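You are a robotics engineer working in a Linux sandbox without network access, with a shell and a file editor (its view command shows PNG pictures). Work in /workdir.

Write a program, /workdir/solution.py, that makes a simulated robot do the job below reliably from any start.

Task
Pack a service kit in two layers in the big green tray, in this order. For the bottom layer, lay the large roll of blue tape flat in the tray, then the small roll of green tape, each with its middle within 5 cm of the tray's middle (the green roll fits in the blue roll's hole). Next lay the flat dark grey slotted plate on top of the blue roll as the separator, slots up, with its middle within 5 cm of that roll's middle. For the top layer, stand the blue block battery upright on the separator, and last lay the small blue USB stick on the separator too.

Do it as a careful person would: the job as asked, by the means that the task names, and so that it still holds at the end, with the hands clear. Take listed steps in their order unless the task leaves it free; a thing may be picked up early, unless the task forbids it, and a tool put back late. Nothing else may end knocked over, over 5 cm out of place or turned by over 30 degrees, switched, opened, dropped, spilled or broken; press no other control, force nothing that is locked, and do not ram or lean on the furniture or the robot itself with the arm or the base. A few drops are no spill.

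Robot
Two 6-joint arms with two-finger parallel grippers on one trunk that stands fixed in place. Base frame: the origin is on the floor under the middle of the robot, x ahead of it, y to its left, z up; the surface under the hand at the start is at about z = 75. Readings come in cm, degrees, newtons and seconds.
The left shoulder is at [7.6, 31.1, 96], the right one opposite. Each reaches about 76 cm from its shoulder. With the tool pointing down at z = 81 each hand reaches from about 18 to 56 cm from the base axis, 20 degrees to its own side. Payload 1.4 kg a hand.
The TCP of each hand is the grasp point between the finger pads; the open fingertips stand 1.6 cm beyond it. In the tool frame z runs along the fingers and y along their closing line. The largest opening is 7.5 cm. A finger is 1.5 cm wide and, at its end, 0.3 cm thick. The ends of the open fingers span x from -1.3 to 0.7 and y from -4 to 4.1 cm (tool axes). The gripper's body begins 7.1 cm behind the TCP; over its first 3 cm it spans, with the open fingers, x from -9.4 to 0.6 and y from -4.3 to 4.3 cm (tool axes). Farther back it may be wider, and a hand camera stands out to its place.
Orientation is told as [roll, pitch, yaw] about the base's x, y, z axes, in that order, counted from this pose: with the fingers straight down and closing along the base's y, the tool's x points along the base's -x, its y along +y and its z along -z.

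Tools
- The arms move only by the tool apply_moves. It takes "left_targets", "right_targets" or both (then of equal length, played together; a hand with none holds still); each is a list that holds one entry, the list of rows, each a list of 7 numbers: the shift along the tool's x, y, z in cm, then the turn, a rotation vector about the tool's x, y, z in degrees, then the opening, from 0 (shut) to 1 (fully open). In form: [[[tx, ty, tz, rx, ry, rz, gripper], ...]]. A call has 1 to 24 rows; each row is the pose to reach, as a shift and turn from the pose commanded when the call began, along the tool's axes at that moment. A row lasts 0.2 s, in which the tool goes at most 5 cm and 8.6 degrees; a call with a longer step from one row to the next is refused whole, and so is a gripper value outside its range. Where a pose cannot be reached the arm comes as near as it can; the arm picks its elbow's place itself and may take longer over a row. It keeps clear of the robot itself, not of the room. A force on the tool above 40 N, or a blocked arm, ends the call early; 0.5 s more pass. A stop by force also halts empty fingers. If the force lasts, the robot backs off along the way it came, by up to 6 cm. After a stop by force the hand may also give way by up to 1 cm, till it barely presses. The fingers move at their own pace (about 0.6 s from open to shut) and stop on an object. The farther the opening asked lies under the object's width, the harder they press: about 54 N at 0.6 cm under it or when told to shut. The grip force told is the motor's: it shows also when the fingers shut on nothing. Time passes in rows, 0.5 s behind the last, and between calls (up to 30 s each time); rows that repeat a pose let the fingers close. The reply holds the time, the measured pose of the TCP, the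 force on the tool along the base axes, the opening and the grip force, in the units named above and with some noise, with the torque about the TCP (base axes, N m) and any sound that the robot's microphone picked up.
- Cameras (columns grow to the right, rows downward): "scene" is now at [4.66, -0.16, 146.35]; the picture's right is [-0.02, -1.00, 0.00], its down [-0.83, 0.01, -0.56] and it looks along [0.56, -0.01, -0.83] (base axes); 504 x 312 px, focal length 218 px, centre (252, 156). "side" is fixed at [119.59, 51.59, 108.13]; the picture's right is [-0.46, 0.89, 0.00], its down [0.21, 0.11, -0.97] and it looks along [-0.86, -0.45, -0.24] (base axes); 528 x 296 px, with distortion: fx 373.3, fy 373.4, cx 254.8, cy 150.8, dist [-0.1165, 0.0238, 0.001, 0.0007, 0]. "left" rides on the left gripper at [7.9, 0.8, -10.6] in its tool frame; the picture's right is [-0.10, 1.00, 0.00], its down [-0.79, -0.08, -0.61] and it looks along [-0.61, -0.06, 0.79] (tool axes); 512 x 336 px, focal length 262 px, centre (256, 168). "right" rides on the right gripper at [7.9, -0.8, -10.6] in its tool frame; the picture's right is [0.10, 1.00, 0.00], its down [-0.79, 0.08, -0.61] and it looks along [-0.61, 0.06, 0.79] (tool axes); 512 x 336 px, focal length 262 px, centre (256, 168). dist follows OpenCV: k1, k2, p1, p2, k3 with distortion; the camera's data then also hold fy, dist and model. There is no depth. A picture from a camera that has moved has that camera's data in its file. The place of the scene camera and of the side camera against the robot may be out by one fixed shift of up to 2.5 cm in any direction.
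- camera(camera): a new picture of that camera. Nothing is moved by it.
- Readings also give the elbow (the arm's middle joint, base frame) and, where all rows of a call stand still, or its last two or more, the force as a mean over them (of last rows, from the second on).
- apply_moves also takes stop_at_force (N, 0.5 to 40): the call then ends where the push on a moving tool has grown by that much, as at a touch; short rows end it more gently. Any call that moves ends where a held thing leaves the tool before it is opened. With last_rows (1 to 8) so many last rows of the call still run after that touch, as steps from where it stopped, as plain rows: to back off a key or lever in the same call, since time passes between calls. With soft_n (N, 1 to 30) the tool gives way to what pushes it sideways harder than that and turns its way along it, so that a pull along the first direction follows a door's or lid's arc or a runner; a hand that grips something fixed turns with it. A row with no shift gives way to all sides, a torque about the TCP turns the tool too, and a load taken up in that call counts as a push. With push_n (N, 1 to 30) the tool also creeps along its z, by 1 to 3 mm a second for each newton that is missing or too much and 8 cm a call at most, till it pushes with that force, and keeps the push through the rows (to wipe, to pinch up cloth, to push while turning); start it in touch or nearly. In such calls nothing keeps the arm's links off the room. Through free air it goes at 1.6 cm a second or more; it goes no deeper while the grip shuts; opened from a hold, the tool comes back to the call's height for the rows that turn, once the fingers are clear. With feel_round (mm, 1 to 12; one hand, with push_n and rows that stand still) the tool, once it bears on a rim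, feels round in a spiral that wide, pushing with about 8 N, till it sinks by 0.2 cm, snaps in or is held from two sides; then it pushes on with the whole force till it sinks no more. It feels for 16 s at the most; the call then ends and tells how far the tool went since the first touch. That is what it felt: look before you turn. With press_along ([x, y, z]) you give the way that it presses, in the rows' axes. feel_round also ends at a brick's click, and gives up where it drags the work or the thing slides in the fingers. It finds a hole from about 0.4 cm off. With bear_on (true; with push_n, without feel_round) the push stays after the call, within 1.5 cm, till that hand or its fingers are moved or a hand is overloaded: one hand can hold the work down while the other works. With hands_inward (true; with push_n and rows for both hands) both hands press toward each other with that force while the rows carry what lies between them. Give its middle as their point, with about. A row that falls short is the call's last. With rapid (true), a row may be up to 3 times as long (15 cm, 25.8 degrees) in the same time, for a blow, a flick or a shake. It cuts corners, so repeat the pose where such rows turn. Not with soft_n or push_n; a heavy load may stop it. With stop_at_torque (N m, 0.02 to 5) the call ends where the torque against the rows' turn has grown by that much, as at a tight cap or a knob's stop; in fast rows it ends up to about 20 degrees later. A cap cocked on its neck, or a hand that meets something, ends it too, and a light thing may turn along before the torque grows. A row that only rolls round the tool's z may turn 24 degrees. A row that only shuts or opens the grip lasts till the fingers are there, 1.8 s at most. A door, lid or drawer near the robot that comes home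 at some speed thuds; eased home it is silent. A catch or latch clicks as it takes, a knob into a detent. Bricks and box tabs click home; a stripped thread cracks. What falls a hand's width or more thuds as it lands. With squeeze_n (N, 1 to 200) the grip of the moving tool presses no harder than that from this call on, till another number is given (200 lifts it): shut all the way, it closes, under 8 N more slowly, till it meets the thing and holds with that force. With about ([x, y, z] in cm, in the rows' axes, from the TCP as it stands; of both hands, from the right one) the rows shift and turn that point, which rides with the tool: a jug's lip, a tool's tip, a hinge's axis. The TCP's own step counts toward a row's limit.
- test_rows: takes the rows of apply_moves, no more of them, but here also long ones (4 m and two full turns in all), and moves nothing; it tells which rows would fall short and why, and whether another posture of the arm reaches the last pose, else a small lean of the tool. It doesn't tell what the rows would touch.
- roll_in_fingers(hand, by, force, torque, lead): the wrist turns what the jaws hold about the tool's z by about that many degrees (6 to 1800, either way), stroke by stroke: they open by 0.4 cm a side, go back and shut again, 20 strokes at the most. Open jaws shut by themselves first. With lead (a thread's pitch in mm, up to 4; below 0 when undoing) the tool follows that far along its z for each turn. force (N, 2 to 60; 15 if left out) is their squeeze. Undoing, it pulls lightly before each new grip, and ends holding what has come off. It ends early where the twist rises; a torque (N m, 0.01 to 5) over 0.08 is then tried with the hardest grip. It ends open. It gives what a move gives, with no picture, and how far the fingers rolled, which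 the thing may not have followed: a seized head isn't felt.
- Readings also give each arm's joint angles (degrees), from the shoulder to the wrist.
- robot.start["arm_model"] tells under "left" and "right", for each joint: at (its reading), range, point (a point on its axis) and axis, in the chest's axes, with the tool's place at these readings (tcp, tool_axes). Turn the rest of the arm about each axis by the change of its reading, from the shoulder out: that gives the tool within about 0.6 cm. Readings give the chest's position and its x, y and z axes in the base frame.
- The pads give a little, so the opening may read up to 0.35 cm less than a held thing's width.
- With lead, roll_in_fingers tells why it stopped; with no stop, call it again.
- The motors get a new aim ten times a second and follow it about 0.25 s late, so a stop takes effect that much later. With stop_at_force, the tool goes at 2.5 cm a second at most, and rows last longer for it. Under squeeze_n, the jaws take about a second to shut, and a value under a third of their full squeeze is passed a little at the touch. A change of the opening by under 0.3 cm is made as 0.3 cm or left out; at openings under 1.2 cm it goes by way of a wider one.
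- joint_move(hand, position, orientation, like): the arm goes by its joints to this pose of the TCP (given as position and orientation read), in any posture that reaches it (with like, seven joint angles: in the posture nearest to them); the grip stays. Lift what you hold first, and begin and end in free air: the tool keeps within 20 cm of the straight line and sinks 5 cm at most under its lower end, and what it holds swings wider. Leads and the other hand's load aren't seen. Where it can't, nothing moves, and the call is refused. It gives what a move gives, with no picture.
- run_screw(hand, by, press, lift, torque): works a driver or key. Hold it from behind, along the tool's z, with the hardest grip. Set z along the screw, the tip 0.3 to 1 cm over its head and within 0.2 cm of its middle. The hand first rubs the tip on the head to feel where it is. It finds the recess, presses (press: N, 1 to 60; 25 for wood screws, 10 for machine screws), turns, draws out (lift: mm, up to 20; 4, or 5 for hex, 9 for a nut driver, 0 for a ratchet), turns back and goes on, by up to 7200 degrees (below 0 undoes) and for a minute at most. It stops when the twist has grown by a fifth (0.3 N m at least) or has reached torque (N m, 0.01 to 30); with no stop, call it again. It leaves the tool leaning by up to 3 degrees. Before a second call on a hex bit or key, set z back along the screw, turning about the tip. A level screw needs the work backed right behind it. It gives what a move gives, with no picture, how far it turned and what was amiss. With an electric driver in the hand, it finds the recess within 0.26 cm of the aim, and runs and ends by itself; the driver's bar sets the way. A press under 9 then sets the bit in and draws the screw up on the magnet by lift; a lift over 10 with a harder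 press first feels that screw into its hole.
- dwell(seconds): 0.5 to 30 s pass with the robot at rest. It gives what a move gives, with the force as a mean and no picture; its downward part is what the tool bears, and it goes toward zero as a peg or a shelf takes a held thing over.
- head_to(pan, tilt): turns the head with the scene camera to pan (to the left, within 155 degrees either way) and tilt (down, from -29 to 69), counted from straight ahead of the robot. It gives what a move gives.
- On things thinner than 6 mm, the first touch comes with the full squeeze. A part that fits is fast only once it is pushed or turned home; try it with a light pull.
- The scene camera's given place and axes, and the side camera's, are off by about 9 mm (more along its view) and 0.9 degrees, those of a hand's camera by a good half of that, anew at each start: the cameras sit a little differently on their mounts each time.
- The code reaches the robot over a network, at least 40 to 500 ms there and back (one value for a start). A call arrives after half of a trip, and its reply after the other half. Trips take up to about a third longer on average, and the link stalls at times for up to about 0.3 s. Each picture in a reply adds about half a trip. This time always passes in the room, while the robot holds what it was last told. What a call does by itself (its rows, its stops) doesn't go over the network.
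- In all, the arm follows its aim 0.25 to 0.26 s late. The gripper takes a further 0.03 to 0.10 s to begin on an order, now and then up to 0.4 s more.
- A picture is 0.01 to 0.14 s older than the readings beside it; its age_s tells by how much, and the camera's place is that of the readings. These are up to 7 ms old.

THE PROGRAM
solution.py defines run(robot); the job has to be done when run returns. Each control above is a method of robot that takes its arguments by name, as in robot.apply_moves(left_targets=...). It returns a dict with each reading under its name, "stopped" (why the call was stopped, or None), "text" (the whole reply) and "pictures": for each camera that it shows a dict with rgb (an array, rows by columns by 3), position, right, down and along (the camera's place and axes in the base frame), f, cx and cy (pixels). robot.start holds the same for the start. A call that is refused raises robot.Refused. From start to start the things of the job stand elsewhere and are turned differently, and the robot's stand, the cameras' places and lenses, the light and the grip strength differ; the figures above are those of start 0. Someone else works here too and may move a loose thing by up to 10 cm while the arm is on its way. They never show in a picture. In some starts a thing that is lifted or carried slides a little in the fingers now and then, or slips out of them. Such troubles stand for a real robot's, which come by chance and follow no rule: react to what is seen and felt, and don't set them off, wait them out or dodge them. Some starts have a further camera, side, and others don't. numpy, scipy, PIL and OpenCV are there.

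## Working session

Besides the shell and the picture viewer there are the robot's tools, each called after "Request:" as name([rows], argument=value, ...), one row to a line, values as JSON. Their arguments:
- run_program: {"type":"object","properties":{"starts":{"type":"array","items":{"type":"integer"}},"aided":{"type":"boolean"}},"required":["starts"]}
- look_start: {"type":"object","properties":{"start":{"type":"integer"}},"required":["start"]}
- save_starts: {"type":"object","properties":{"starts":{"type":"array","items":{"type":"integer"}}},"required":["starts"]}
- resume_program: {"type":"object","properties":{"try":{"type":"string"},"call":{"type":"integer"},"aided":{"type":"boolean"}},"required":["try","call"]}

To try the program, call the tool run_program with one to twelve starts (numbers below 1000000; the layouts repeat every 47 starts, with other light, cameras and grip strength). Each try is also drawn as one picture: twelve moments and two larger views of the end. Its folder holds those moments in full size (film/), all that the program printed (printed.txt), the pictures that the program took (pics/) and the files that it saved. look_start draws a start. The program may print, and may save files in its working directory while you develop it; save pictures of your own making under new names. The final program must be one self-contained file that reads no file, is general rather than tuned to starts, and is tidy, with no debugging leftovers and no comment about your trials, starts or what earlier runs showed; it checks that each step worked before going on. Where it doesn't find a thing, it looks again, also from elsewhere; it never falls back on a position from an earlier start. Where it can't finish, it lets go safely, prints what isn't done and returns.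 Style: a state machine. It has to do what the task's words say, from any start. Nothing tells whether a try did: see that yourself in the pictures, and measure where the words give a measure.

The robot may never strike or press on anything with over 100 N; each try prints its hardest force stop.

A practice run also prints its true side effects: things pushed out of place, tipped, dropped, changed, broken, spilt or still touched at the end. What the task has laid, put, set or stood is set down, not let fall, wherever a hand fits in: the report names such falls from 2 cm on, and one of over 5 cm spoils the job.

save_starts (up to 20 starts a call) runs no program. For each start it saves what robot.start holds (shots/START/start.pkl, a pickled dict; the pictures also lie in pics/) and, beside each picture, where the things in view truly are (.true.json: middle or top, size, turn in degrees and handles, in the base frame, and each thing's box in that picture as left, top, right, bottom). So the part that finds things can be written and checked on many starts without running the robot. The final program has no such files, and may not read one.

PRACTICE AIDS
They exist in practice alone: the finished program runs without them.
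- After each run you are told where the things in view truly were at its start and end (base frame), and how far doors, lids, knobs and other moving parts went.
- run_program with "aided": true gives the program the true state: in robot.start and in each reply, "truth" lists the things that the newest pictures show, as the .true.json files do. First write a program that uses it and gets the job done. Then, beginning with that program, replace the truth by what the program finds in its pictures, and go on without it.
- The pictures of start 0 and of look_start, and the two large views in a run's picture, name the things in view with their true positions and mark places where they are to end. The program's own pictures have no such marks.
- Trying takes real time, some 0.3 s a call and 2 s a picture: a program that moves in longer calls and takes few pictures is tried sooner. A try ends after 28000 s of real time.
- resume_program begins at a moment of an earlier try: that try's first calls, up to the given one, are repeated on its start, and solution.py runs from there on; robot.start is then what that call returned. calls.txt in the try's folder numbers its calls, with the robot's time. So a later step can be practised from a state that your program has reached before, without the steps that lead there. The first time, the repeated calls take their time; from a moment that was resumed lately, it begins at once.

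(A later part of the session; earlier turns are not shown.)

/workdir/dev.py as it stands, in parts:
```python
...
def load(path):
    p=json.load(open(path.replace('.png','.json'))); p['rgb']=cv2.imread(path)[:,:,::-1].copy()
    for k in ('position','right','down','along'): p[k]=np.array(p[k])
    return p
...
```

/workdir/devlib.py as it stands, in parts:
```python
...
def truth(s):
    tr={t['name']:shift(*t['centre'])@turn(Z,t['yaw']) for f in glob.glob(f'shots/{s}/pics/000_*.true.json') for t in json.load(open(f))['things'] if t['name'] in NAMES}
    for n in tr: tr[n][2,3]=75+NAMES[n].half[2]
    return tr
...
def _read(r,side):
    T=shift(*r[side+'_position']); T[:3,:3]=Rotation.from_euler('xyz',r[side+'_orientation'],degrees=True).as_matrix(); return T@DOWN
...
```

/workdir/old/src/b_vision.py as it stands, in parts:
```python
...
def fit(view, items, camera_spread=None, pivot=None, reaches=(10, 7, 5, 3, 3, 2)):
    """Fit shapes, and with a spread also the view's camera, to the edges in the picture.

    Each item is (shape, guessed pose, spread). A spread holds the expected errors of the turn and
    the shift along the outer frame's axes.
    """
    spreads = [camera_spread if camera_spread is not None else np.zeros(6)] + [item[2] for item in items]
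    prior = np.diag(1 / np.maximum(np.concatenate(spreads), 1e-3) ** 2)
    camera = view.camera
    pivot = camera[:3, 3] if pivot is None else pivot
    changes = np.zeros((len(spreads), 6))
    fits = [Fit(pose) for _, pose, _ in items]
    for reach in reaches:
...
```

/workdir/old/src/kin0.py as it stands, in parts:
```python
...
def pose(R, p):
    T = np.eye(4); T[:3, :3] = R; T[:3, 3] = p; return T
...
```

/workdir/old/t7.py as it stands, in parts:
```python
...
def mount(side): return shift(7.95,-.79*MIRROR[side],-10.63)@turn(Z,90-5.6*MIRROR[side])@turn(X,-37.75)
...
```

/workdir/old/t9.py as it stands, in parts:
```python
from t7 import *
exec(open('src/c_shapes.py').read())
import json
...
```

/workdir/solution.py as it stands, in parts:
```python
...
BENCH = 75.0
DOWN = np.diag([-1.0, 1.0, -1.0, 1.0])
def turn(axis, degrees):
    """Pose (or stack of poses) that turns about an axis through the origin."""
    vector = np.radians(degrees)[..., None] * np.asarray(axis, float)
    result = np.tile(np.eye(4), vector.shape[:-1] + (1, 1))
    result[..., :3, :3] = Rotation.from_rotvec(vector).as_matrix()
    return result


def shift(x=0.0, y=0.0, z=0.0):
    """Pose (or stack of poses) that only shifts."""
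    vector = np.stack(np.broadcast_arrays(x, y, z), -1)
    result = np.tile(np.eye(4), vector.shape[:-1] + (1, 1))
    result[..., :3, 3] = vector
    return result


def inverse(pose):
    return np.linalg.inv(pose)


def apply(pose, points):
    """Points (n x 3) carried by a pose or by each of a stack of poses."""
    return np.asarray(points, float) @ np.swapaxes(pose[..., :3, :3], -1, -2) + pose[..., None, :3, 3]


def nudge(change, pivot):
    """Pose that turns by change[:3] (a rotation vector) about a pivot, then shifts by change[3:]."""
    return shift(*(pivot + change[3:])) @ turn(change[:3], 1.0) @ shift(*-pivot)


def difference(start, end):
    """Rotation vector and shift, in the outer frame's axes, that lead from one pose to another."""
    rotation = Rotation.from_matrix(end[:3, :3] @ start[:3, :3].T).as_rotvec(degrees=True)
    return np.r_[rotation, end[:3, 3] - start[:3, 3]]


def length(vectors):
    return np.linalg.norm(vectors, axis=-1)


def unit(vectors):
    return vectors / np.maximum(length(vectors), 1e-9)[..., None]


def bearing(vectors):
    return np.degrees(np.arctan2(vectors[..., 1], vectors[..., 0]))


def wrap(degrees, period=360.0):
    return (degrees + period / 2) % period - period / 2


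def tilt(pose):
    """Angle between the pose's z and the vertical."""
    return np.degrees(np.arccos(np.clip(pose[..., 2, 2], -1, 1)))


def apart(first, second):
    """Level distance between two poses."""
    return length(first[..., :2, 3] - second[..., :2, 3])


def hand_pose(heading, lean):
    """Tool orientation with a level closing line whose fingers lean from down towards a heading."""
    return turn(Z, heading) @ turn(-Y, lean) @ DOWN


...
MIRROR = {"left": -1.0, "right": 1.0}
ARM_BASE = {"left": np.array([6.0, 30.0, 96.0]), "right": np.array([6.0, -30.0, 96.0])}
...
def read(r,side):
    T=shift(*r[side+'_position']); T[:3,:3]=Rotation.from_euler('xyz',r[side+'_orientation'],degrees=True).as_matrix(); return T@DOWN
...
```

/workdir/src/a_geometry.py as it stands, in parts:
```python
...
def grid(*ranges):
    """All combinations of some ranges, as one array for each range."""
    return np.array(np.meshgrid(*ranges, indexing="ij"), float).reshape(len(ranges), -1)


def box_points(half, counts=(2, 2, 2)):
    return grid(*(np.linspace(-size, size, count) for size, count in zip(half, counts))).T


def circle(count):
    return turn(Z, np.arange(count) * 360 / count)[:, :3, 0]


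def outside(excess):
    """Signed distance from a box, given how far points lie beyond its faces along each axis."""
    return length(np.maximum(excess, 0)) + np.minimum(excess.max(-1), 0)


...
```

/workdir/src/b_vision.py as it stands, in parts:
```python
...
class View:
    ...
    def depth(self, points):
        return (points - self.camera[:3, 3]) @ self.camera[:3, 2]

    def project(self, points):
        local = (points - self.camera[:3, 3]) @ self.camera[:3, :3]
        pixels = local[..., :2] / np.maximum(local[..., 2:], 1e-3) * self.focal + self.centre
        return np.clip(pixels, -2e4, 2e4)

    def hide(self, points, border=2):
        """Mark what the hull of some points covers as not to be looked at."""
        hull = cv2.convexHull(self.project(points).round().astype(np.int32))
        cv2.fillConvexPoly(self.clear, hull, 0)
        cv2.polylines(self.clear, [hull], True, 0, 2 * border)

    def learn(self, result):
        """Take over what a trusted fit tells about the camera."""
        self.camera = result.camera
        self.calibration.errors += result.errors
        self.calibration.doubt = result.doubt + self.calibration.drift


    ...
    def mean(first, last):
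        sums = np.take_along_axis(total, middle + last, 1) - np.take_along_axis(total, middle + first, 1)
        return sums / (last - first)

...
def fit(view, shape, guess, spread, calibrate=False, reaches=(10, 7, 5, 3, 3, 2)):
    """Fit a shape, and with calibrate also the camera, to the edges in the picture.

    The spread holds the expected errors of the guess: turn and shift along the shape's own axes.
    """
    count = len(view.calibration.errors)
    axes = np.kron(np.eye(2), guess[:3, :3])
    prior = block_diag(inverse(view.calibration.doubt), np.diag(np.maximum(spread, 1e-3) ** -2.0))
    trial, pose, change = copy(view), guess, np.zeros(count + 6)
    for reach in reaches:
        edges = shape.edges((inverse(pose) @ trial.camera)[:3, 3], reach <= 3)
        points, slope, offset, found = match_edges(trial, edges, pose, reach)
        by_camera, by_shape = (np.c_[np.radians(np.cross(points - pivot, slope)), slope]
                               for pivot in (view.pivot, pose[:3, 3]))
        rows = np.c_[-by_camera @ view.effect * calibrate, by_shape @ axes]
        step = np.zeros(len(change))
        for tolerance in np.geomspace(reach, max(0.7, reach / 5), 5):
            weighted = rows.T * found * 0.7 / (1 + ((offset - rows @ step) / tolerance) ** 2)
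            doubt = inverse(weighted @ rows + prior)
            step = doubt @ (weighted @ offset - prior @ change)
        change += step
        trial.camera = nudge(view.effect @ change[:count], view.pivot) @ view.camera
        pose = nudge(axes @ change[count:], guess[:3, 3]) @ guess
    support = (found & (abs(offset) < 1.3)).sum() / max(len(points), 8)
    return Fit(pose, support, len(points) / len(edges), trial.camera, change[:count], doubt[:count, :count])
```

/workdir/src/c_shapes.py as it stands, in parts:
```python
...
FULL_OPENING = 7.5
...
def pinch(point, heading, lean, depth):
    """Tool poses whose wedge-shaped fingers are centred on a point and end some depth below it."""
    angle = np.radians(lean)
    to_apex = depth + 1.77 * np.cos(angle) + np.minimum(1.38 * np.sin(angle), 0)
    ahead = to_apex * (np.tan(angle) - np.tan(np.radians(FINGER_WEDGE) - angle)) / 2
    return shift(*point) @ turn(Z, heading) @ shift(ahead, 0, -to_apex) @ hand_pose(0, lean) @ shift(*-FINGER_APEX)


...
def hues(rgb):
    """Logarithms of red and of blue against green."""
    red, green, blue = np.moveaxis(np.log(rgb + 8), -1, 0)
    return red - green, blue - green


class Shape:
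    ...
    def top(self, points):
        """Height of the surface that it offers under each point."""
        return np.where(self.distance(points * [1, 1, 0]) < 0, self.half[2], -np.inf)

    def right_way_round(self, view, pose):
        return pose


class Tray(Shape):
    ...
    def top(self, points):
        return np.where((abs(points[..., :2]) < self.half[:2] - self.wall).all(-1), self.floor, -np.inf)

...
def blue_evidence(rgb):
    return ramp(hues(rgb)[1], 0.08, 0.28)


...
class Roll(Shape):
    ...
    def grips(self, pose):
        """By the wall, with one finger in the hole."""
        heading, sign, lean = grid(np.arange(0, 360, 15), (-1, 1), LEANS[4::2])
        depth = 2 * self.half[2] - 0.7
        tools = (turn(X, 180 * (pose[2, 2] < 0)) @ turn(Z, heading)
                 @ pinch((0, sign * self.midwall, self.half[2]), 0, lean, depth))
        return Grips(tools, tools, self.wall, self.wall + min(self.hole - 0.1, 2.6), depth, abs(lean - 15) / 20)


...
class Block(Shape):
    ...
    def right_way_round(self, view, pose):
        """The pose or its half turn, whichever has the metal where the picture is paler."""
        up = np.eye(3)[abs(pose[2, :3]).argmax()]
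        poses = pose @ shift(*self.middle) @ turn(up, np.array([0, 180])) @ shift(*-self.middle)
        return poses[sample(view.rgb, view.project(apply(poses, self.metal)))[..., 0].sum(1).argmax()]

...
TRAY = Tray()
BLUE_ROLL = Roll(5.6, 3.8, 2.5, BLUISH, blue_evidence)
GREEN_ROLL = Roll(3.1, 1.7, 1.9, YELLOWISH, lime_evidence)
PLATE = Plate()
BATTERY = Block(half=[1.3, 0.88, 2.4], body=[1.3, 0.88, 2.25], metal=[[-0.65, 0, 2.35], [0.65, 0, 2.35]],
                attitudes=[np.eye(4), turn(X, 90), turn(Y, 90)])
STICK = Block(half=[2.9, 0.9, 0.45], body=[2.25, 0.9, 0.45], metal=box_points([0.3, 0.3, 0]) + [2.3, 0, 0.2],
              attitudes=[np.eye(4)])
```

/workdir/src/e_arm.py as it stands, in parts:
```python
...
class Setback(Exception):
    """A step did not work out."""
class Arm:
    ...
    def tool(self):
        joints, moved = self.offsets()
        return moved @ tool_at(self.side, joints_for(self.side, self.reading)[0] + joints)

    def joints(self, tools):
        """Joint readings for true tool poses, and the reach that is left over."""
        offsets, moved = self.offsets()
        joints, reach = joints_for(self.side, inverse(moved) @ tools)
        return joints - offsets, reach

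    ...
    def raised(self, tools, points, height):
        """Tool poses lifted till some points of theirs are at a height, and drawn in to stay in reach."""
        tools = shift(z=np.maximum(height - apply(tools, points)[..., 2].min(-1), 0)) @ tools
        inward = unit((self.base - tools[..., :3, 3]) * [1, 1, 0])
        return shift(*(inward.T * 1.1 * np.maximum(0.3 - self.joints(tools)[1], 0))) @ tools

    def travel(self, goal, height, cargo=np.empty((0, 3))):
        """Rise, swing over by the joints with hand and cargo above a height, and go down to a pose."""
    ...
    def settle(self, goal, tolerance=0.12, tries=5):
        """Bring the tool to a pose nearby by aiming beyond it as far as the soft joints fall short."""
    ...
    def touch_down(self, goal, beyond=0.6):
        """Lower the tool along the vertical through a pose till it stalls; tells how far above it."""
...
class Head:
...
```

```bash
cd /workdir && python3 - <<'EOF'
s=open('src/c_shapes.py').read()
s=s.replace('''        tools = (turn(X, 180 * (pose[2, 2] < 0)) @ turn(Z, heading)
                 @ pinch((0, sign * self.midwall, self.half[2]), 0, lean, depth))
''','''        tools = turn(Z, heading) @ pinch((0, sign * self.midwall, self.half[2]), 0, lean, depth)
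''')
open('src/c_shapes.py','w').write(s)
EOF
cat > src/d_search.py <<'EOF'


# ---------------------------------------------------------------------------- things on the bench

RESTING = np.array([0, 0, 20, 3, 3, 0])
HELD = np.array([6, 6, 8, 0.6, 0.6, 0.35])
ROBOT_BEAM = np.array([3.0, 0.0, 86.0]), np.array([10.0, 40.0, 3.0])


def pick_pixels(image, pixels):
    """Values of an image at some pixels; beyond the picture those of its border."""
    column, row = np.moveaxis(np.clip(np.round(pixels), 0, np.array(image.shape[::-1]) - 1).astype(int), -1, 0)
    return image[row, column]


class ColourMatch:
    """Tells how much more of a shape's colour lies inside its outline than around it."""

    def __init__(self, view, shape):
        self.view, self.shape = view, shape
        evidence = np.where(view.clear, shape.evidence(view.rgb), 0.3)
        self.evidence = np.pad(evidence[1:-1, 1:-1], 1, constant_values=0.3)

    def scores(self, poses):
        view, shape = self.view, self.shape
        scores = np.zeros(len(poses))
        likely = pick_pixels(self.evidence, view.project(apply(poses, shape.probes[1::4]))).mean(1) > 0.35
        poses, rays = poses[likely], circle(24)[:, :2]
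        hull = view.project(apply(poses, shape.hull))
        middle = hull.mean(1, keepdims=True)
        extent = ((hull - middle) @ rays.T).max(1)
        margin = 1 + shape.step * view.focal / view.depth(poses[:, None, :3, 3])
        around = np.hstack([middle + (extent + times * margin)[..., None] * rays for times in (1, 2)])
        inside = view.project(apply(poses, shape.probes))
        scores[likely] = pick_pixels(self.evidence, inside).mean(1) - pick_pixels(self.evidence, around).mean(1)
        return scores

    def best(self, stacks, count, spacing, by_turn):
        """The best of some stacks of poses, leaving out those that are much like a better one."""
        poses = np.concatenate([stack[self.scores(stack) > 0.15] for stack in stacks])
        poses, guesses = poses[np.argsort(-self.scores(poses))], []
        while len(poses) and len(guesses) < count:
            guesses.append(poses[0])
            turned = abs((poses[0, :3, :3] * poses[:, :3, :3]).sum(1)).min(1) < 0.9
            poses = poses[(apart(poses, poses[0]) > spacing) | (turned & by_turn)]
        return guesses


@dataclass(eq=False)
class Thing:
    name: str
    shape: Shape
    base: "Thing" = None  # the thing by which its place is set
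    pose: np.ndarray = None  # None while it isn't known
    handled: bool = False  # once it was gripped it may lie any way up
    set_down: bool = False  # whether it was set down with care where it is now
    packed: bool = False
    setbacks: int = 0


class Bench:
    """The things of the job, where they are and where they belong."""

    def __init__(self):
        self.tray = Thing("green tray", TRAY)
        self.blue = Thing("blue roll", BLUE_ROLL, self.tray)
        self.green = Thing("green roll", GREEN_ROLL, self.blue)
        self.plate = Thing("slotted plate", PLATE, self.blue)
        self.battery = Thing("battery", BATTERY, self.plate)
        self.stick = Thing("USB stick", STICK, self.plate)
        self.kit = [self.blue, self.green, self.plate, self.battery, self.stick]
        self.overview = self.strange = None

    def known(self, *but):
        return [thing for thing in [self.tray] + self.kit if thing.pose is not None and thing not in but]

    @property
    def safe_height(self):
        tops = [apply(thing.pose, box_points(thing.shape.half))[:, 2].max() for thing in self.known()]
        return max(tops + [BENCH + 2 * TRAY.half[2]]) + 2.5

    def distance(self, points, *but):
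        """How far points are from the known things and the robot's stand."""
        distances = [thing.shape.distance(apply(inverse(thing.pose), points)) for thing in self.known(*but)]
        return np.min(distances + [outside(abs(points - ROBOT_BEAM[0]) - ROBOT_BEAM[1])], 0)

    def floor(self, thing, spots):
        """The height on which a thing would rest at some spots."""
        points = spots[:, None] + 0.7 * thing.shape.half[:2].min() * circle(8)
        tops = [other.pose[2, 3] + other.shape.top(apply(inverse(other.pose), points)).max(1)
                for other in self.known(thing) if other.shape.large and (thing.packed <= (other is thing.base))]
        return np.max(tops + [np.full(len(spots), BENCH)], 0)

    def note_clutter(self, view):
        """Remember where the head's view shows something other than the bench and known things."""
        for thing in self.known():
            view.hide(apply(thing.pose, box_points(thing.shape.half)))
        self.overview, self.strange = view, cv2.dilate(np.uint8(hues(view.rgb)[0] > -0.2) | np.uint8(
            blue_evidence(view.rgb) > 0.5), np.ones((3, 3), np.uint8))

    def in_clutter(self, points, thing):
        """Whether points may lie in some other thing that stands on the bench."""
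        feet = points * [1, 1, 0] + BENCH * Z
        view = copy(self.overview)
        view.clear = view.clear & self.strange
        view.hide(apply(thing.pose, box_points(thing.shape.half + 0.5)))
        inside = [pick_pixels(view.clear, view.project(part)) > 0 for part in (points - 0.5 * Z, feet)]
        return np.all(inside, 0) & (points[..., 2] < BENCH + 6)

    def guesses(self, view, thing, middle, radius, count, by_turn=True):
        """Likely resting poses of a thing around a point, by its colour."""
        shape = thing.shape
        steps = np.arange(-radius, radius, max(shape.step, radius / 100))
        spots = middle * [1, 1, 0] + grid(steps, steps, [BENCH]).T
        spots = spots[(spots[:, 0] > 15) & (np.min([length(spots - base) for base in ARM_BASE.values()], 0) < 80)]
        spots[:, 2] = self.floor(thing, spots)
        turns = [shift(z=abs(attitude[2, :3]) @ shape.half) @ turn(Z, yaw) @ attitude
                 for attitude in shape.attitudes[:None if thing.handled else 1] for yaw in shape.yaws]
        moves = shift(*spots.T) - np.eye(4)
        return ColourMatch(view, shape).best((moves + way for way in turns), count, 3, by_turn)

    def measure(self, view, thing, guesses, least_seen=0.4):
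        """Fit a resting thing from some guesses. Takes the best fit over if it is convincing."""
        shape, colour = thing.shape, ColourMatch(view, thing.shape)
        fits = [fit(view, shape, guess, RESTING, shape.large) for guess in guesses]
        merits = [result.support + colour.scores(result.pose[None])[0] / 2
                  if result.support > 0.65 and result.seen > least_seen else 0 for result in fits]
        if max(merits, default=0) < (0.65 if shape.large else 0.9):
            return False
        best = fits[np.argmax(merits)]
        if shape.large and best.support > 0.75:
            view.learn(best)
        thing.pose = shape.right_way_round(view, best.pose)
        return True

    def locate(self, view, thing, middle, radius):
        return self.measure(view, thing, self.guesses(view, thing, middle, radius, count=6))

    def places(self, thing):
        """Poses in which a thing may be packed, and the cost of each."""
        base, rise = thing.base.pose, thing.base.shape.half[2] + thing.shape.half[2]
        spins = turn(Z, np.arange(0, 360, 15))
        if thing is self.blue:
            towards = (ARM_BASE["right"] - base[:3, 3]) * [1, 1, 0]
            nearer = shift(*unit(towards) * np.clip(length(towards) - 50, 0, 2.5))
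            return nearer @ base @ shift(z=TRAY.floor + BLUE_ROLL.half[2]) @ spins, 0.0
        if thing is self.green:
            return base @ shift(z=GREEN_ROLL.half[2] - BLUE_ROLL.half[2]) @ spins, 0.0
        if thing is self.plate:
            poses = base @ shift(z=rise) @ turn(Z, np.arange(0, 360, 7.5))
            room = TRAY.distance(apply(inverse(self.tray.pose) @ poses, PLATE.hull)).min(1)
            return poses, 4 * np.maximum(2.5 - room, 0) ** 2
        if thing is self.battery:
            x, y, yaw = grid((-3, -1.5, 0, 1.5, 3), PLATE.ribs[2:4], np.arange(0, 360, 30))
            poses = base @ shift(x, y, rise) @ turn(Z, yaw)
            farther = length(poses[:, :3, 3] - ARM_BASE["right"]) - length(base[:3, 3] - ARM_BASE["right"])
            costs = 1 - 0.3 * farther + abs(wrap(yaw, 90)) / 100
        else:
            x, y, yaw = grid((-3, -1.5, 0, 1.5, 3), 1.75 * np.arange(-3, 4), (0, 90, 180, 270))
            along_ribs, on_rib = yaw % 180 == 0, y % 3.5 > 1
            middles = shift(*-STICK.middle[:, None] * ~along_ribs)
            poses, costs = (base @ shift(x, y, rise) @ turn(Z, yaw) @ middles)[along_ribs == on_rib], 0.0
            room = BATTERY.distance(apply(inverse(self.battery.pose) @ poses, box_points(STICK.half, (6, 2, 1))))
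            poses = poses[room.min(1) > 0.8]
        return poses, costs + 2 * np.maximum(apart(poses, self.blue.pose) - 3.5, 0)

    def in_place(self, thing):
        """Whether a thing lies as the job asks, with some room for error."""
        if tilt(thing.pose) > 8:
            return False
        x, y, z = (inverse(thing.base.pose) @ thing.pose)[:3, 3]
        if thing in (self.blue, self.green):
            low = thing.pose[2, 3] - thing.shape.half[2] < BENCH + 1
            return low and apart(thing.pose, self.tray.pose) < 4.5 and (thing is self.blue or np.hypot(x, y) < 1.3)
        on_top = abs(z - thing.shape.half[2] - thing.base.shape.half[2]) < 0.9
        if thing is self.plate:
            return on_top and np.hypot(x, y) < 2.5
        return on_top and abs(x) < 5 and abs(y) < 8
EOF
cat > src/f_plan.py <<'EOF'


# ------------------------------------------------------------------------------------- planning

@dataclass
class Plan:
    grip: Grips
    place: np.ndarray  # where the thing goes, in its base's frame if it has one
    base: Thing
    cost: float

    @property
    def goal(self):
        return self.base.pose @ self.place if self.base else self.place


def tool_costs(bench, arm, tools, openings, thing, *ignored):
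    """How awkward each tool pose is; infinite where it's out of reach or the hand would bump."""
    slack = np.minimum(arm.slack(tools), arm.slack(shift(z=9) @ tools) + 1.2)
    costs, fine = np.full(len(tools), np.inf), slack > 0.5
    tools, outline = tools[fine], arm.outline(np.broadcast_to(openings, fine.shape)[fine])
    points = apply(tools, outline)
    over_bench = np.where(outline[..., 2] < -3, points[..., 2] - BENCH, np.inf)
    room = np.minimum(bench.distance(points, thing, *ignored), over_bench - 0.5).min(1)
    wrist = abs(arm.joints(tools)[0][:, 4:] - [90, 0]).sum(1)
    costs[fine] = np.where(room > 0.25, np.maximum(2 - room, 0) ** 2 + np.maximum(1.5 - slack[fine], 0) + wrist / 150
                           + np.sqrt(bench.in_clutter(points, thing).sum(1)), np.inf)
    return costs


def plan_move(bench, arm, thing, places, place_costs, base):
    """The handiest grip and place for a thing, or None."""
    grips = thing.shape.grips(thing.pose)
    costs = grips.cost + tool_costs(bench, arm, thing.pose @ grips.approach, grips.opening, thing)
    order = np.argsort(costs)[:np.isfinite(costs).sum()]
    order = order[np.unique(grips.hold[order].round(2), axis=0, return_index=True)[1]]
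    grip, place = grid(order, np.arange(len(places))).astype(int)
    costs = costs[grip] + np.broadcast_to(place_costs, len(places))[place]
    tools = places[place] @ grips.hold[grip]
    chosen = np.argsort(costs + 3 * np.maximum(1.5 - arm.slack(tools), 0))[:3000]
    grip, place = grip[chosen], place[chosen]
    costs = costs[chosen] + tool_costs(bench, arm, tools[chosen], grips[grip].width + 1, thing, base, bench.green)
    if not np.isfinite(costs).any():
        return None
    best = costs.argmin()
    return Plan(grips[grip[best]], inverse(base.pose if base else np.eye(4)) @ places[place[best]], base, costs[best])


def plan_look(bench, arm, thing, pose, swing=0.0):
    """A tool pose from which the hand's camera has a free view of a thing at some pose."""
    target = pose[:3, 3]
    aside, lean, higher = grid(np.arange(-90, 91, 15), np.arange(-10, 46, 5), (0, 3, 6))
    turns = hand_pose(bearing(target - arm.base) + aside, lean)
    rays = turns[:, :3, :3] @ unit(np.array([-0.42, 0, 1]))
    eyes = target + rays / rays[:, 2:] * (17 + 0.9 * thing.shape.half.max() + higher[:, None])
    tools = shift(*(eyes - turns[:, :3, :3] @ arm.mount[:3, 3]).T) @ turns
    corners = apply(pose, thing.shape.hull[::len(thing.shape.hull) // 8]) + 0.2 * Z
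    sight = corners + np.arange(0.5, 12, 0.5)[:, None, None, None] * unit(eyes[:, None] - corners)
    hidden = (bench.distance(sight, thing) < 0).any(0).mean(1)
    points = apply(tools, arm.outline(FULL_OPENING))
    too_low = np.maximum(bench.safe_height - points[..., 2].min(1), 2 - bench.distance(points).min(1))
    costs = (abs(aside - swing) / 45 + abs(lean - 10) / 15 + higher / 4 + 8 * hidden
             + 20 * np.maximum(too_low, 0) + 20 * np.maximum(0.8 - arm.slack(tools), 0))
    return arm.raised(tools[costs.argmin()], arm.outline(FULL_OPENING), bench.safe_height)
EOF
cat > src/g_job.py <<'EOF'


# -------------------------------------------------------------------------------- state machine

class State(Enum):
    SURVEY = auto()
    INSPECT = auto()
    PLAN = auto()
    GRASP = auto()
    CARRY = auto()
    SET_DOWN = auto()
    VERIFY = auto()
    RECOVER = auto()
    FINISH = auto()
    DONE = auto()


class Job:
    """Each state is a method of the same name that returns the next state."""
    MOST_SETBACKS = 10
    WORK_AREA = np.array([50.0, 0.0, BENCH]), 62

    def __init__(self, robot):
        self.robot = robot
        self.arms = {side: Arm(robot, side) for side in MIRROR}
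        self.head = Head(robot, self.arms.values())
        self.bench = Bench()
        self.arm = self.arms["left"]
        self.thing = self.bench.kit[0]
        self.spots = []  # poses at which the thing is still to be looked for
        self.plan = None
        self.held = None  # the thing's pose in the tool frame while it is gripped

    def run(self):
        state = State.SURVEY
        while state is not State.DONE:
            try:
                state = getattr(self, state.name.lower())()
            except (Setback, self.robot.Refused) as trouble:
                print(f"{self.thing.name}, {state.name.lower()}: {trouble}")
                self.thing.setbacks += 1
                state = State.DONE if state is State.FINISH else State.RECOVER
        for thing in self.bench.kit:
            if not thing.packed:
                print(f"Not done: the {thing.name} is not packed.")

    def survey(self):
        """With the arms aside, find the tray and likely places of the next thing."""
        bench = self.bench
        self.park(*self.arms.values())
        waiting = [thing for thing in bench.kit if not thing.packed]
        if not waiting:
            return State.FINISH
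        self.thing = waiting[0]
        view = self.head.view()
        if not self.follow_tray(view):
            raise Setback("the tray is not to be seen")
        for thing in waiting:
            if thing.shape.large and not bench.locate(view, thing, *self.WORK_AREA):
                thing.pose = None
        self.spots = bench.guesses(view, self.thing, *self.WORK_AREA, count=6, by_turn=False)
        if self.thing.pose is not None:
            self.spots.insert(0, self.thing.pose)
        bench.note_clutter(view)
        return State.INSPECT

    def inspect(self):
        """Measure the thing from close by at the next likely place."""
        if not self.spots:
            raise Setback("it is not to be found")
        bench, thing, spot = self.bench, self.thing, self.spots.pop(0)
        self.take_arm("left" if spot[1, 3] > 5 else "right")
        view = self.look_at(thing, spot)
        if not bench.locate(view, thing, spot[:3, 3], 14):
            self.spots = [other for other in self.spots if apart(other, spot) > 3]
            return State.INSPECT
        if thing is bench.blue:
            self.align_head()
        return State.PLAN

    def plan_(self):
        bench, thing = self.bench, self.thing
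        self.move = plan_move(bench, self.arm, thing, *bench.places(thing), thing.base)
        if not self.move:
            thing.setbacks = 99
            raise Setback("there is no way to grip it")
        return State.GRASP

    def grasp(self):
        bench, arm, thing, grip = self.bench, self.arm, self.thing, self.move.grip
        arm.opening, planned = grip.opening, thing.pose
        arm.travel(shift(z=grip.depth + 2.5) @ planned @ grip.approach, bench.safe_height)
        if not bench.measure(arm.view(), thing, [planned], least_seen=0.2) or apart(thing.pose, planned) > 1.5:
            raise Setback("it is no longer where it was")
        goal = thing.pose @ grip.approach
        arm.settle(shift(z=grip.depth + 0.7) @ goal, tolerance=0.25)
        if thing.shape.thin:
            arm.settle(shift(z=0.5) @ goal, tolerance=0.2)
            arm.touch_down(goal)
        else:
            arm.settle(goal, tolerance=0.2)
        arm.grip(0)
        if abs(arm.width - grip.width) > 0.9:
            raise Setback("the fingers did not get hold of it")
        self.held = inverse(shift(z=arm.tool[2, 3] - goal[2, 3]) @ thing.pose @ grip.hold) @ thing.pose
        thing.pose, thing.handled, thing.set_down = None, True, False
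        return State.CARRY

    def carry(self):
        bench, arm, thing = self.bench, self.arm, self.thing
        above = 2.5 + 2.5 * (thing is bench.green)
        arm.travel(shift(z=above) @ self.move.goal @ inverse(self.held), bench.safe_height,
                   apply(self.held, thing.shape.hull))
        return State.SET_DOWN

    def set_down(self):
        bench, arm, thing, move = self.bench, self.arm, self.thing, self.move
        view = arm.view()
        result = fit(view, thing.shape, arm.tool @ self.held, HELD, reaches=(20, 14, 10, 7, 5, 3, 3, 2))
        if result.support > 0.6:
            self.held = inverse(arm.tool) @ result.pose
        view.hide(apply(arm.tool @ self.held, thing.shape.hull), 4)
        if thing not in (bench.blue, bench.plate) and not bench.measure(view, move.base, [move.base.pose], 0.15):
            print("base not seen")
        goal = move.goal @ inverse(self.held)
        if thing is bench.green:
            goal = shift(*goal[:3, 1] * 0.42 * np.sign(self.held[1, 3])) @ goal
            for above in (3.2, 1.8):
                arm.settle(shift(z=above) @ goal)
        arm.settle(shift(z=0.6) @ goal)
        arm.touch_down(goal)
        thing.pose, thing.set_down, self.held = arm.tool @ self.held, True, None
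        arm.grip(arm.width + (0.7 if thing is bench.green else 1.6))
        arm.settle(shift(z=move.grip.depth + 1.5) @ arm.tool, tries=1)
        return State.VERIFY

    def verify(self):
        bench, thing = self.bench, self.thing
        view = self.look_at(thing, thing.pose)
        if not bench.locate(view, thing, thing.pose[:3, 3], 8):
            raise Setback("it is not where it was set down")
        thing.packed = bench.in_place(thing)
        if not thing.packed:
            raise Setback("it does not lie as it should")
        return State.SURVEY

    def recover(self):
        self.arm.grip(self.arm.width + 1.6)
        return State.SURVEY if self.thing.setbacks < 2 else State.FINISH

    def finish(self):
        self.park(*self.arms.values())
        return State.DONE

    def park(self, *arms):
        for arm in arms:
            if apart(arm.tool, arm.rest) > 3:
                arm.travel(arm.rest, self.bench.safe_height)

    def take_arm(self, side):
        self.arm = self.arms[side]
        self.park(*(arm for arm in self.arms.values() if arm is not self.arm))

    def look_at(self, thing, pose, swing=0.0):
        self.arm.travel(plan_look(self.bench, self.arm, thing, pose, swing), self.bench.safe_height)
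        if self.arm.opening < FULL_OPENING:
            self.arm.grip(FULL_OPENING)
        return self.arm.view()

    def follow_tray(self, view):
        """Find the tray in the head's view; what is packed goes along if it has been moved."""
        tray = self.bench.tray
        before = tray.pose
        if not self.bench.locate(view, tray, *self.WORK_AREA):
            return False
        if before is not None and tray.pose[:3, 0] @ before[:3, 0] < 0:
            tray.pose = tray.pose @ turn(Z, 180)
        return True

    def align_head(self):
        """Correct the head camera's place by the thing that a hand's camera has just measured."""
        seen = copy(self.thing)
        if self.bench.locate(self.head.view(), seen, seen.pose[:3, 3], 6):
            error = (self.thing.pose - seen.pose)[:3, 3] * [1, 1, 0]
            self.head.calibration.errors[3:] += error
            self.bench.overview.camera = shift(*error) @ self.bench.overview.camera
            for thing in self.bench.known(self.thing):
                thing.pose = shift(*error) @ thing.pose


def run(robot):
    Job(robot).run()
EOF
sed -i 's/def plan_(self)/def plan(self)/; s/        self.plan = None/        self.move = None/' src/g_job.py
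sed -i 's/^class Plan:/class Move:/; s/return Plan(/return Move(/' src/f_plan.py
python3 - <<'EOF'
s=open('/workdir/src/d_search.py').read()
s=s.replace('''                for other in self.known(thing) if other.shape.large and (thing.packed <= (other is thing.base))]''','''                for other in self.known() if other.shape.large and thing.base and other.name != thing.name
                and (other.packed or other is self.tray)]''')
open('/workdir/src/d_search.py','w').write(s)
s=open('/workdir/src/b_vision.py').read()
s=s.replace("    axes = np.kron(np.eye(2), guess[:3, :3])\n","").replace("by_shape @ axes","by_shape").replace("axes @ change[count:]","change[count:]").replace("along the shape's own axes","along the outer frame's axes")
open('/workdir/src/b_vision.py','w').write(s)
EOF
cat > src/z_dev.py <<'EOF'


# ---- DEV ONLY
import pickle as _pk, traceback as _tb, builtins as _b, time as _time
np.set_printoptions(precision=2, suppress=True, linewidth=220)
_L=[]; _REC=[]; _TR={}; _J=[None]; _N=[0]
_TN={'masking tape':'blue roll','insulating tape':'green roll','memory tray':'slotted plate','pass tray':'green tray','block battery':'battery','usb stick':'USB stick'}
def _log(*a): _L.append(f'[{_N[0]}] '+' '.join(f'{x:.2f}' if isinstance(x,float) else str(x) for x in a))
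def print(*a): _log('PRINT',*a); _b.print(str(a[0])[:110])
class _R:
    def __init__(s,r): s.r=r; s.start=r.start; s.Refused=r.Refused; s._t(r.start); _REC.append(('start',{},s._slim(r.start)))
    def _slim(s,r): return {k:v for k,v in r.items() if k not in('left','right','scene','side')}
    def _t(s,r):
        for t in r.get('truth') or []:
            if t['name'] in _TN: _TR[_TN[t['name']]]=t
    def __getattr__(s,n):
        def f(**k):
            _N[0]+=1
            try: r=getattr(s.r,n)(**k)
            except s.Refused as e: _REC.append((n,k,str(e))); raise
            s._t(r); _REC.append((n,k,s._slim(r)))
            if r.get('stopped'): _log('STOP',r['text'][:400].replace('\n',' '))
            return r
        return f
def _cmp(name,P):
    t=_TR.get(name)
    if P is None: return 'None'
    return f"{P[:3,3]} yaw {bearing(P[:3,0]):.0f} tilt {tilt(P):.0f}"+(f" ERR {P[:3,3]-t['centre']} yaw {wrap(bearing(P[:3,0])-t['yaw']):.0f} truetilt {t.get('tilt')}" if t else '')
def _wrap(c,n,after):
    g=getattr(c,n) if isinstance(c,type) else c[n]
    def f(*a,**k):
        r=g(*a,**k); after(r,*a,**k); return r
    setattr(c,n,f) if isinstance(c,type) else c.__setitem__(n,f)
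_F=[]
_wrap(globals(),'fit',lambda r,v,sh,g,sp,*a,**k:(_F.append(r),sp is HELD and _log('  heldfit',float(r.support),float(r.seen),'d',difference(g,r.pose),_cmp(_J[0].thing.name,r.pose))))
_wrap(Bench,'measure',lambda r,b,v,t,g,*a,**k:(_log('  measure','head' if len(v.calibration.errors)==6 else 'hand',t.name,r,[f'{f.support:.2f}/{f.seen:.1f}' for f in _F[len(_F)-len(g):]],_cmp(t.name,t.pose) if r else ''),_F.clear()))
_wrap(Arm,'settle',lambda r,a,*x,**k:_log('  settle',r))
_wrap(Arm,'touch_down',lambda r,a,g,*x,**k:_log('  touch',difference(g,a.tool)))
_wrap(Arm,'grip',lambda r,a,*x,**k:_log('  grip',float(a.opening),a.width))
def _pm(r,b,a,t,*x,**k):
    if r is None: return _log('  plan none')
    T=t.pose@r.grip.approach; _log('  plan',a.side,'cost',float(r.cost),'lean',float(180-tilt(T)),'w',float(r.grip.width),'open',float(r.grip.opening),'skew',float(length(difference(r.grip.approach,r.grip.hold)[:3])),'q',a.joints(T)[0],a.joints(r.goal@r.grip.hold)[0],'place',r.place[:3,3])
_wrap(globals(),'plan_move',_pm)
def _state(n):
    g=getattr(Job,n)
    def f(s): _log(n.upper(),s.thing.name); return g(s)
    setattr(Job,n,f)
for _s in State:
    if _s is not State.DONE: _state(_s.name.lower())
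def run(robot):
    t0=_time.process_time()
    try:
        _J[0]=Job(_R(robot)); _J[0].run()
        for a in _J[0].arms.values(): _log('cal',a.calibration.errors)
        for t in _J[0].bench.known(): _log('final',t.name,_cmp(t.name,t.pose))
    except Exception: _log(_tb.format_exc()); _b.print('CRASH',_tb.format_exc()[-500:])
    finally:
        _log('cpu',_time.process_time()-t0)
        open('log.txt','w').write('\n'.join(_L)+'\n'); _pk.dump(_REC,open('rec.pkl','wb'))
EOF
cat > build.sh <<'EOF'
#!/bin/bash
cd /workdir
if [ "$1" = final ]; then cat src/[a-y]_*.py > solution.py; else cat src/[a-z]_*.py $1 > solution.py; fi
python3 -c "import solution" && wc -l solution.py
EOF
chmod +x build.sh; ./build.sh
cat > fake.py <<'EOF'
# dry run: ideal arm, start pictures only (catches coding errors)
import sys,pickle,os,numpy as np
import solution as S
d=pickle.load(open(f'shots/{sys.argv[1]}/start.pkl','rb'))
log=pickle.load(open(f'runs/004_start{sys.argv[1]}/log.pkl','rb'))
exec(open('devlib.py').read()); tr=truth(int(sys.argv[1])); TR={S._TN[k]:v for k,v in tr.items()}
class R:
    class Refused(Exception): pass
    start=d; st={k:v for k,v in d.items() if k!='pictures'}
    def apply_moves(s,**k):
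        for side in MIRROR:
            if side+'_targets' in k:
                rows=np.array(k[side+'_targets'][0]); Ts=[np.eye(4)]+[nudge(np.r_[r[3:6],r[:3]],np.zeros(3)) for r in rows]
                D=np.array([difference(a,b) for a,b in zip(Ts,Ts[1:])]); assert length(D[:,:3]).max()<8.6 and length(D[:,3:]).max()<5,D
                T=_read(s.st,side)@Ts[-1]; s.st[side+'_position']=T[:3,3]; s.st[side+'_orientation']=Rotation.from_matrix((T@DOWN)[:3,:3]).as_euler('xyz',degrees=True)
                s.st[side+'_grip_width']=rows[-1,6]*7.5 or float(S._J[0].move.grip.width)
        return dict(s.st,stopped=None)
    def head_to(s,**k): return s.st
    def camera(s,camera): return {'pictures':{camera:log[0][2] if camera=='scene' else d['pictures'][camera]}}
m0=S.Bench.measure
def m(b,v,t,g,*a,**k):
    p=t.pose; c=v.calibration.errors.copy(); m0(b,v,t,g,*a,**k); v.calibration.errors=c; t.pose=p if p is not None else TR[t.name]; return True
S.Bench.measure=m
os.chdir('/tmp'); S.run(R()); print(''.join(l for l in open('log.txt') if 'plan' in l or 'PRINT' in l or 'cpu' in l or not l.startswith('[')))
EOF
python3 fake.py 1
```

```text
1202 solution.py
battery, plan: there is no way to grip it
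Not done: the battery is not packed.
Not done: the USB stick is not packed.
[7]   plan left cost 0.02 lean 15.00 w 1.80 open 4.40 skew 0.00 q [-2.25 52.39 75.86 36.76 89.93 -0.25] [32.74 64.19 52.   48.82 89.42 -2.18] place [ 0.59 -0.74 -1.85]
[34]   plan left cost 0.03 lean 15.00 w 1.40 open 3.00 skew 0.00 q [ -2.38  27.36 121.25  16.42  89.13  -3.26] [35.26 64.68 52.44 47.88 90.07  0.25] place [-0.   0.  -0.3]
[63]   plan right cost 0.87 lean 0.00 w 4.80 open 6.70 skew 0.00 q [-21.08  40.38 100.73  38.89  90.   -24.08] [  38.01   57.95   61.68   60.37   90.   -106.99] place [-0.    0.    1.75]
[98]   plan none
[98] PRINT battery, plan: there is no way to grip it
[100] PRINT Not done: the battery is not packed.
[100] PRINT Not done: the USB stick is not packed.
[100] cpu 5.68
```

```bash
cd /workdir && python3 - <<'EOF'
s=open('/workdir/src/d_search.py').read()
s=s.replace('''            return poses, 4 * np.maximum(2.5 - room, 0) ** 2''','''            askew = wrap(bearing(poses[:, :3, 0]) - bearing(base[:3, 3] - ARM_BASE["right"]), 180)
            return poses, np.where(room > 1.2, np.maximum(2.5 - room, 0) ** 2 + abs(askew) / 20, np.inf)''')
open('/workdir/src/d_search.py','w').write(s)
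EOF
./build.sh; python3 fake.py 1; grep -A8 "INSPECT battery" /tmp/log.txt | cut -c1-200; python3 fake.py 3
```

```text
1203 solution.py
battery, plan: there is no way to grip it
Not done: the battery is not packed.
Not done: the USB stick is not packed.
[7]   plan left cost 0.02 lean 15.00 w 1.80 open 4.40 skew 0.00 q [-2.25 52.39 75.86 36.76 89.93 -0.25] [32.74 64.19 52.   48.82 89.42 -2.18] place [ 0.59 -0.74 -1.85]
[34]   plan left cost 0.03 lean 15.00 w 1.40 open 3.00 skew 0.00 q [ -2.38  27.36 121.25  16.42  89.13  -3.26] [35.26 64.68 52.44 47.88 90.07  0.25] place [-0.   0.  -0.3]
[63]   plan right cost 1.32 lean 10.00 w 4.80 open 6.70 skew 0.00 q [-23.01  33.16 112.28  25.55  85.63 -25.67] [33.45 61.27 54.12 54.61 90.16  0.94] place [-0.    0.    1.75]
[96]   plan none
[96] PRINT battery, plan: there is no way to grip it
[98] PRINT Not done: the battery is not packed.
[98] PRINT Not done: the USB stick is not packed.
[98] cpu 5.82

[94] INSPECT battery
[96]   measure hand battery True ['0.76/0.6', '0.76/0.6', '0.74/0.6', '0.78/0.6', '0.09/0.8', '0.11/0.6'] [65.94 22.91 77.4 ] yaw 124 tilt 0
[96] PLAN battery
[96]   plan none
[96] PRINT battery, plan: there is no way to grip it
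[96] RECOVER battery
[97]   grip 7.50 7.50
[97] FINISH battery
[98] PRINT Not done: the battery is not packed.
USB stick, plan: there is no way to grip it
Not done: the USB stick is not packed.
[7]   plan left cost 0.84 lean 30.00 w 1.80 open 4.40 skew 0.00 q [-9.91 69.28 45.9  34.88 92.05  3.55] [38.4  44.96 92.33 12.82 92.7   4.68] place [-2.24 -1.1  -1.85]
[34]   plan left cost 0.04 lean 15.00 w 1.40 open 3.00 skew 0.00 q [ -9.75  32.43 112.56  20.01  90.32   1.21] [29.72 56.87 67.71 40.44 89.15 -3.16] place [ 0.   0.  -0.3]
[63]   plan right cost 3.65 lean 17.50 w 4.80 open 6.70 skew 0.00 q [-14.14  28.   121.39  16.5   79.54 -35.84] [38.77 63.74 49.5  51.04 97.78 25.69] place [0.   0.   1.75]
[96]   plan right cost 1.78 lean 27.50 w 2.60 open 5.20 skew 0.00 q [-6.2  41.38 94.   17.15 88.52 -2.84] [38.17 59.58 53.49 39.48 88.23 -3.39] place [-3.   -1.75  2.9 ]
[123]   plan none
[123] PRINT USB stick, plan: there is no way to grip it
[125] PRINT Not done: the USB stick is not packed.
[125] cpu 7.12
```

Request:
run_program(starts=[0,1], aided=true)

```text
start 0: the program ran to its end; ended at 167 s after 109 calls; force stops 0; side effects: none; picture: runs/005_start0/film.png
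truly, at the start (base frame, cm): masking tape middle [52.3, 47.5, 76.2], turned -169.0 degrees; pass crate top [45.0, 14.5, 75.4], turned 84.0 degrees; insulating tape middle [40.3, 42.5, 75.9], turned -85.0 degrees; memory tray middle [37.6, -22.4, 75.5], turned 97.0 degrees; block battery middle [52.6, -27.1, 77.4], turned 144.0 degrees; usb stick middle [65.0, -21.8, 75.4], turned 137.0 degrees; pass tray middle [45.0, 14.5, 78.5], turned 84.0 degrees; bench brush middle [60.0, -33.0, 76.7], turned -90.0 degrees
truly, at the end (base frame, cm): masking tape middle [43.7, 13.0, 76.6], turned 137.0 degrees; pass crate top [45.0, 14.5, 75.4], turned 84.0 degrees; insulating tape middle [43.4, 12.7, 76.3], turned -126.0 degrees; memory tray middle [44.1, 12.2, 78.4], turned 29.0 degrees; block battery middle [52.6, -27.1, 77.4], turned 144.0 degrees; usb stick middle [65.0, -21.8, 75.4], turned 137.0 degrees; pass tray middle [45.0, 14.5, 78.5], turned 84.0 degrees; bench brush middle [60.0, -33.0, 76.7], turned -90.0 degrees; lot book middle [60.5, -47.0, 75.3], turned -90.0 degrees
truly, parts that move: parts scale tare button slides from 0 (shut) to 2 (open) mm: -0 at the start, -0 to -0 on the way, -0 at the end
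blue roll, grasp: it is no longer where it was
battery, survey: the tray is not to be seen
battery, survey: the tray is not to be seen
Not done: the battery is not packed.
Not done: the USB stick is not packed.

start 1: the program ran to its end; ended at 144 s after 100 calls; force stops 0; side effects: none; picture: runs/005_start1/film.png
truly, at the start (base frame, cm): masking tape middle [54.4, 27.2, 76.2], turned 92.0 degrees; pass crate top [48.5, -1.9, 75.4], turned -95.0 degrees; insulating tape middle [40.3, 29.0, 75.9], turned 29.0 degrees; memory tray middle [38.4, -44.3, 75.5], turned -177.0 degrees; block battery middle [63.2, -35.1, 77.4], turned -131.0 degrees; usb stick middle [69.3, -27.9, 75.4], turned -118.0 degrees; pass tray middle [48.5, -1.9, 78.5], turned -95.0 degrees; bench brush middle [60.0, -43.0, 76.7], turned -90.0 degrees
truly, at the end (base frame, cm): masking tape middle [47.8, -2.3, 76.6], turned 74.0 degrees; pass crate top [48.5, -1.9, 75.4], turned -95.0 degrees; insulating tape middle [47.5, -2.6, 76.3], turned 1.0 degrees; memory tray middle [47.9, -3.1, 78.4], turned -148.0 degrees; block battery middle [63.2, -35.1, 77.4], turned -131.0 degrees; usb stick middle [69.3, -27.9, 75.4], turned -118.0 degrees; bench brush middle [60.0, -43.0, 76.7], turned -90.0 degrees; lot book middle [60.5, -57.0, 75.3], turned -90.0 degrees
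truly, parts that move: parts scale tare button slides from 0 (shut) to 2 (open) mm: -0 at the start, -0 to -0 on the way, -0 at the end
battery, survey: the tray is not to be seen
battery, survey: the tray is not to be seen
Not done: the battery is not packed.
Not done: the USB stick is not packed.
```

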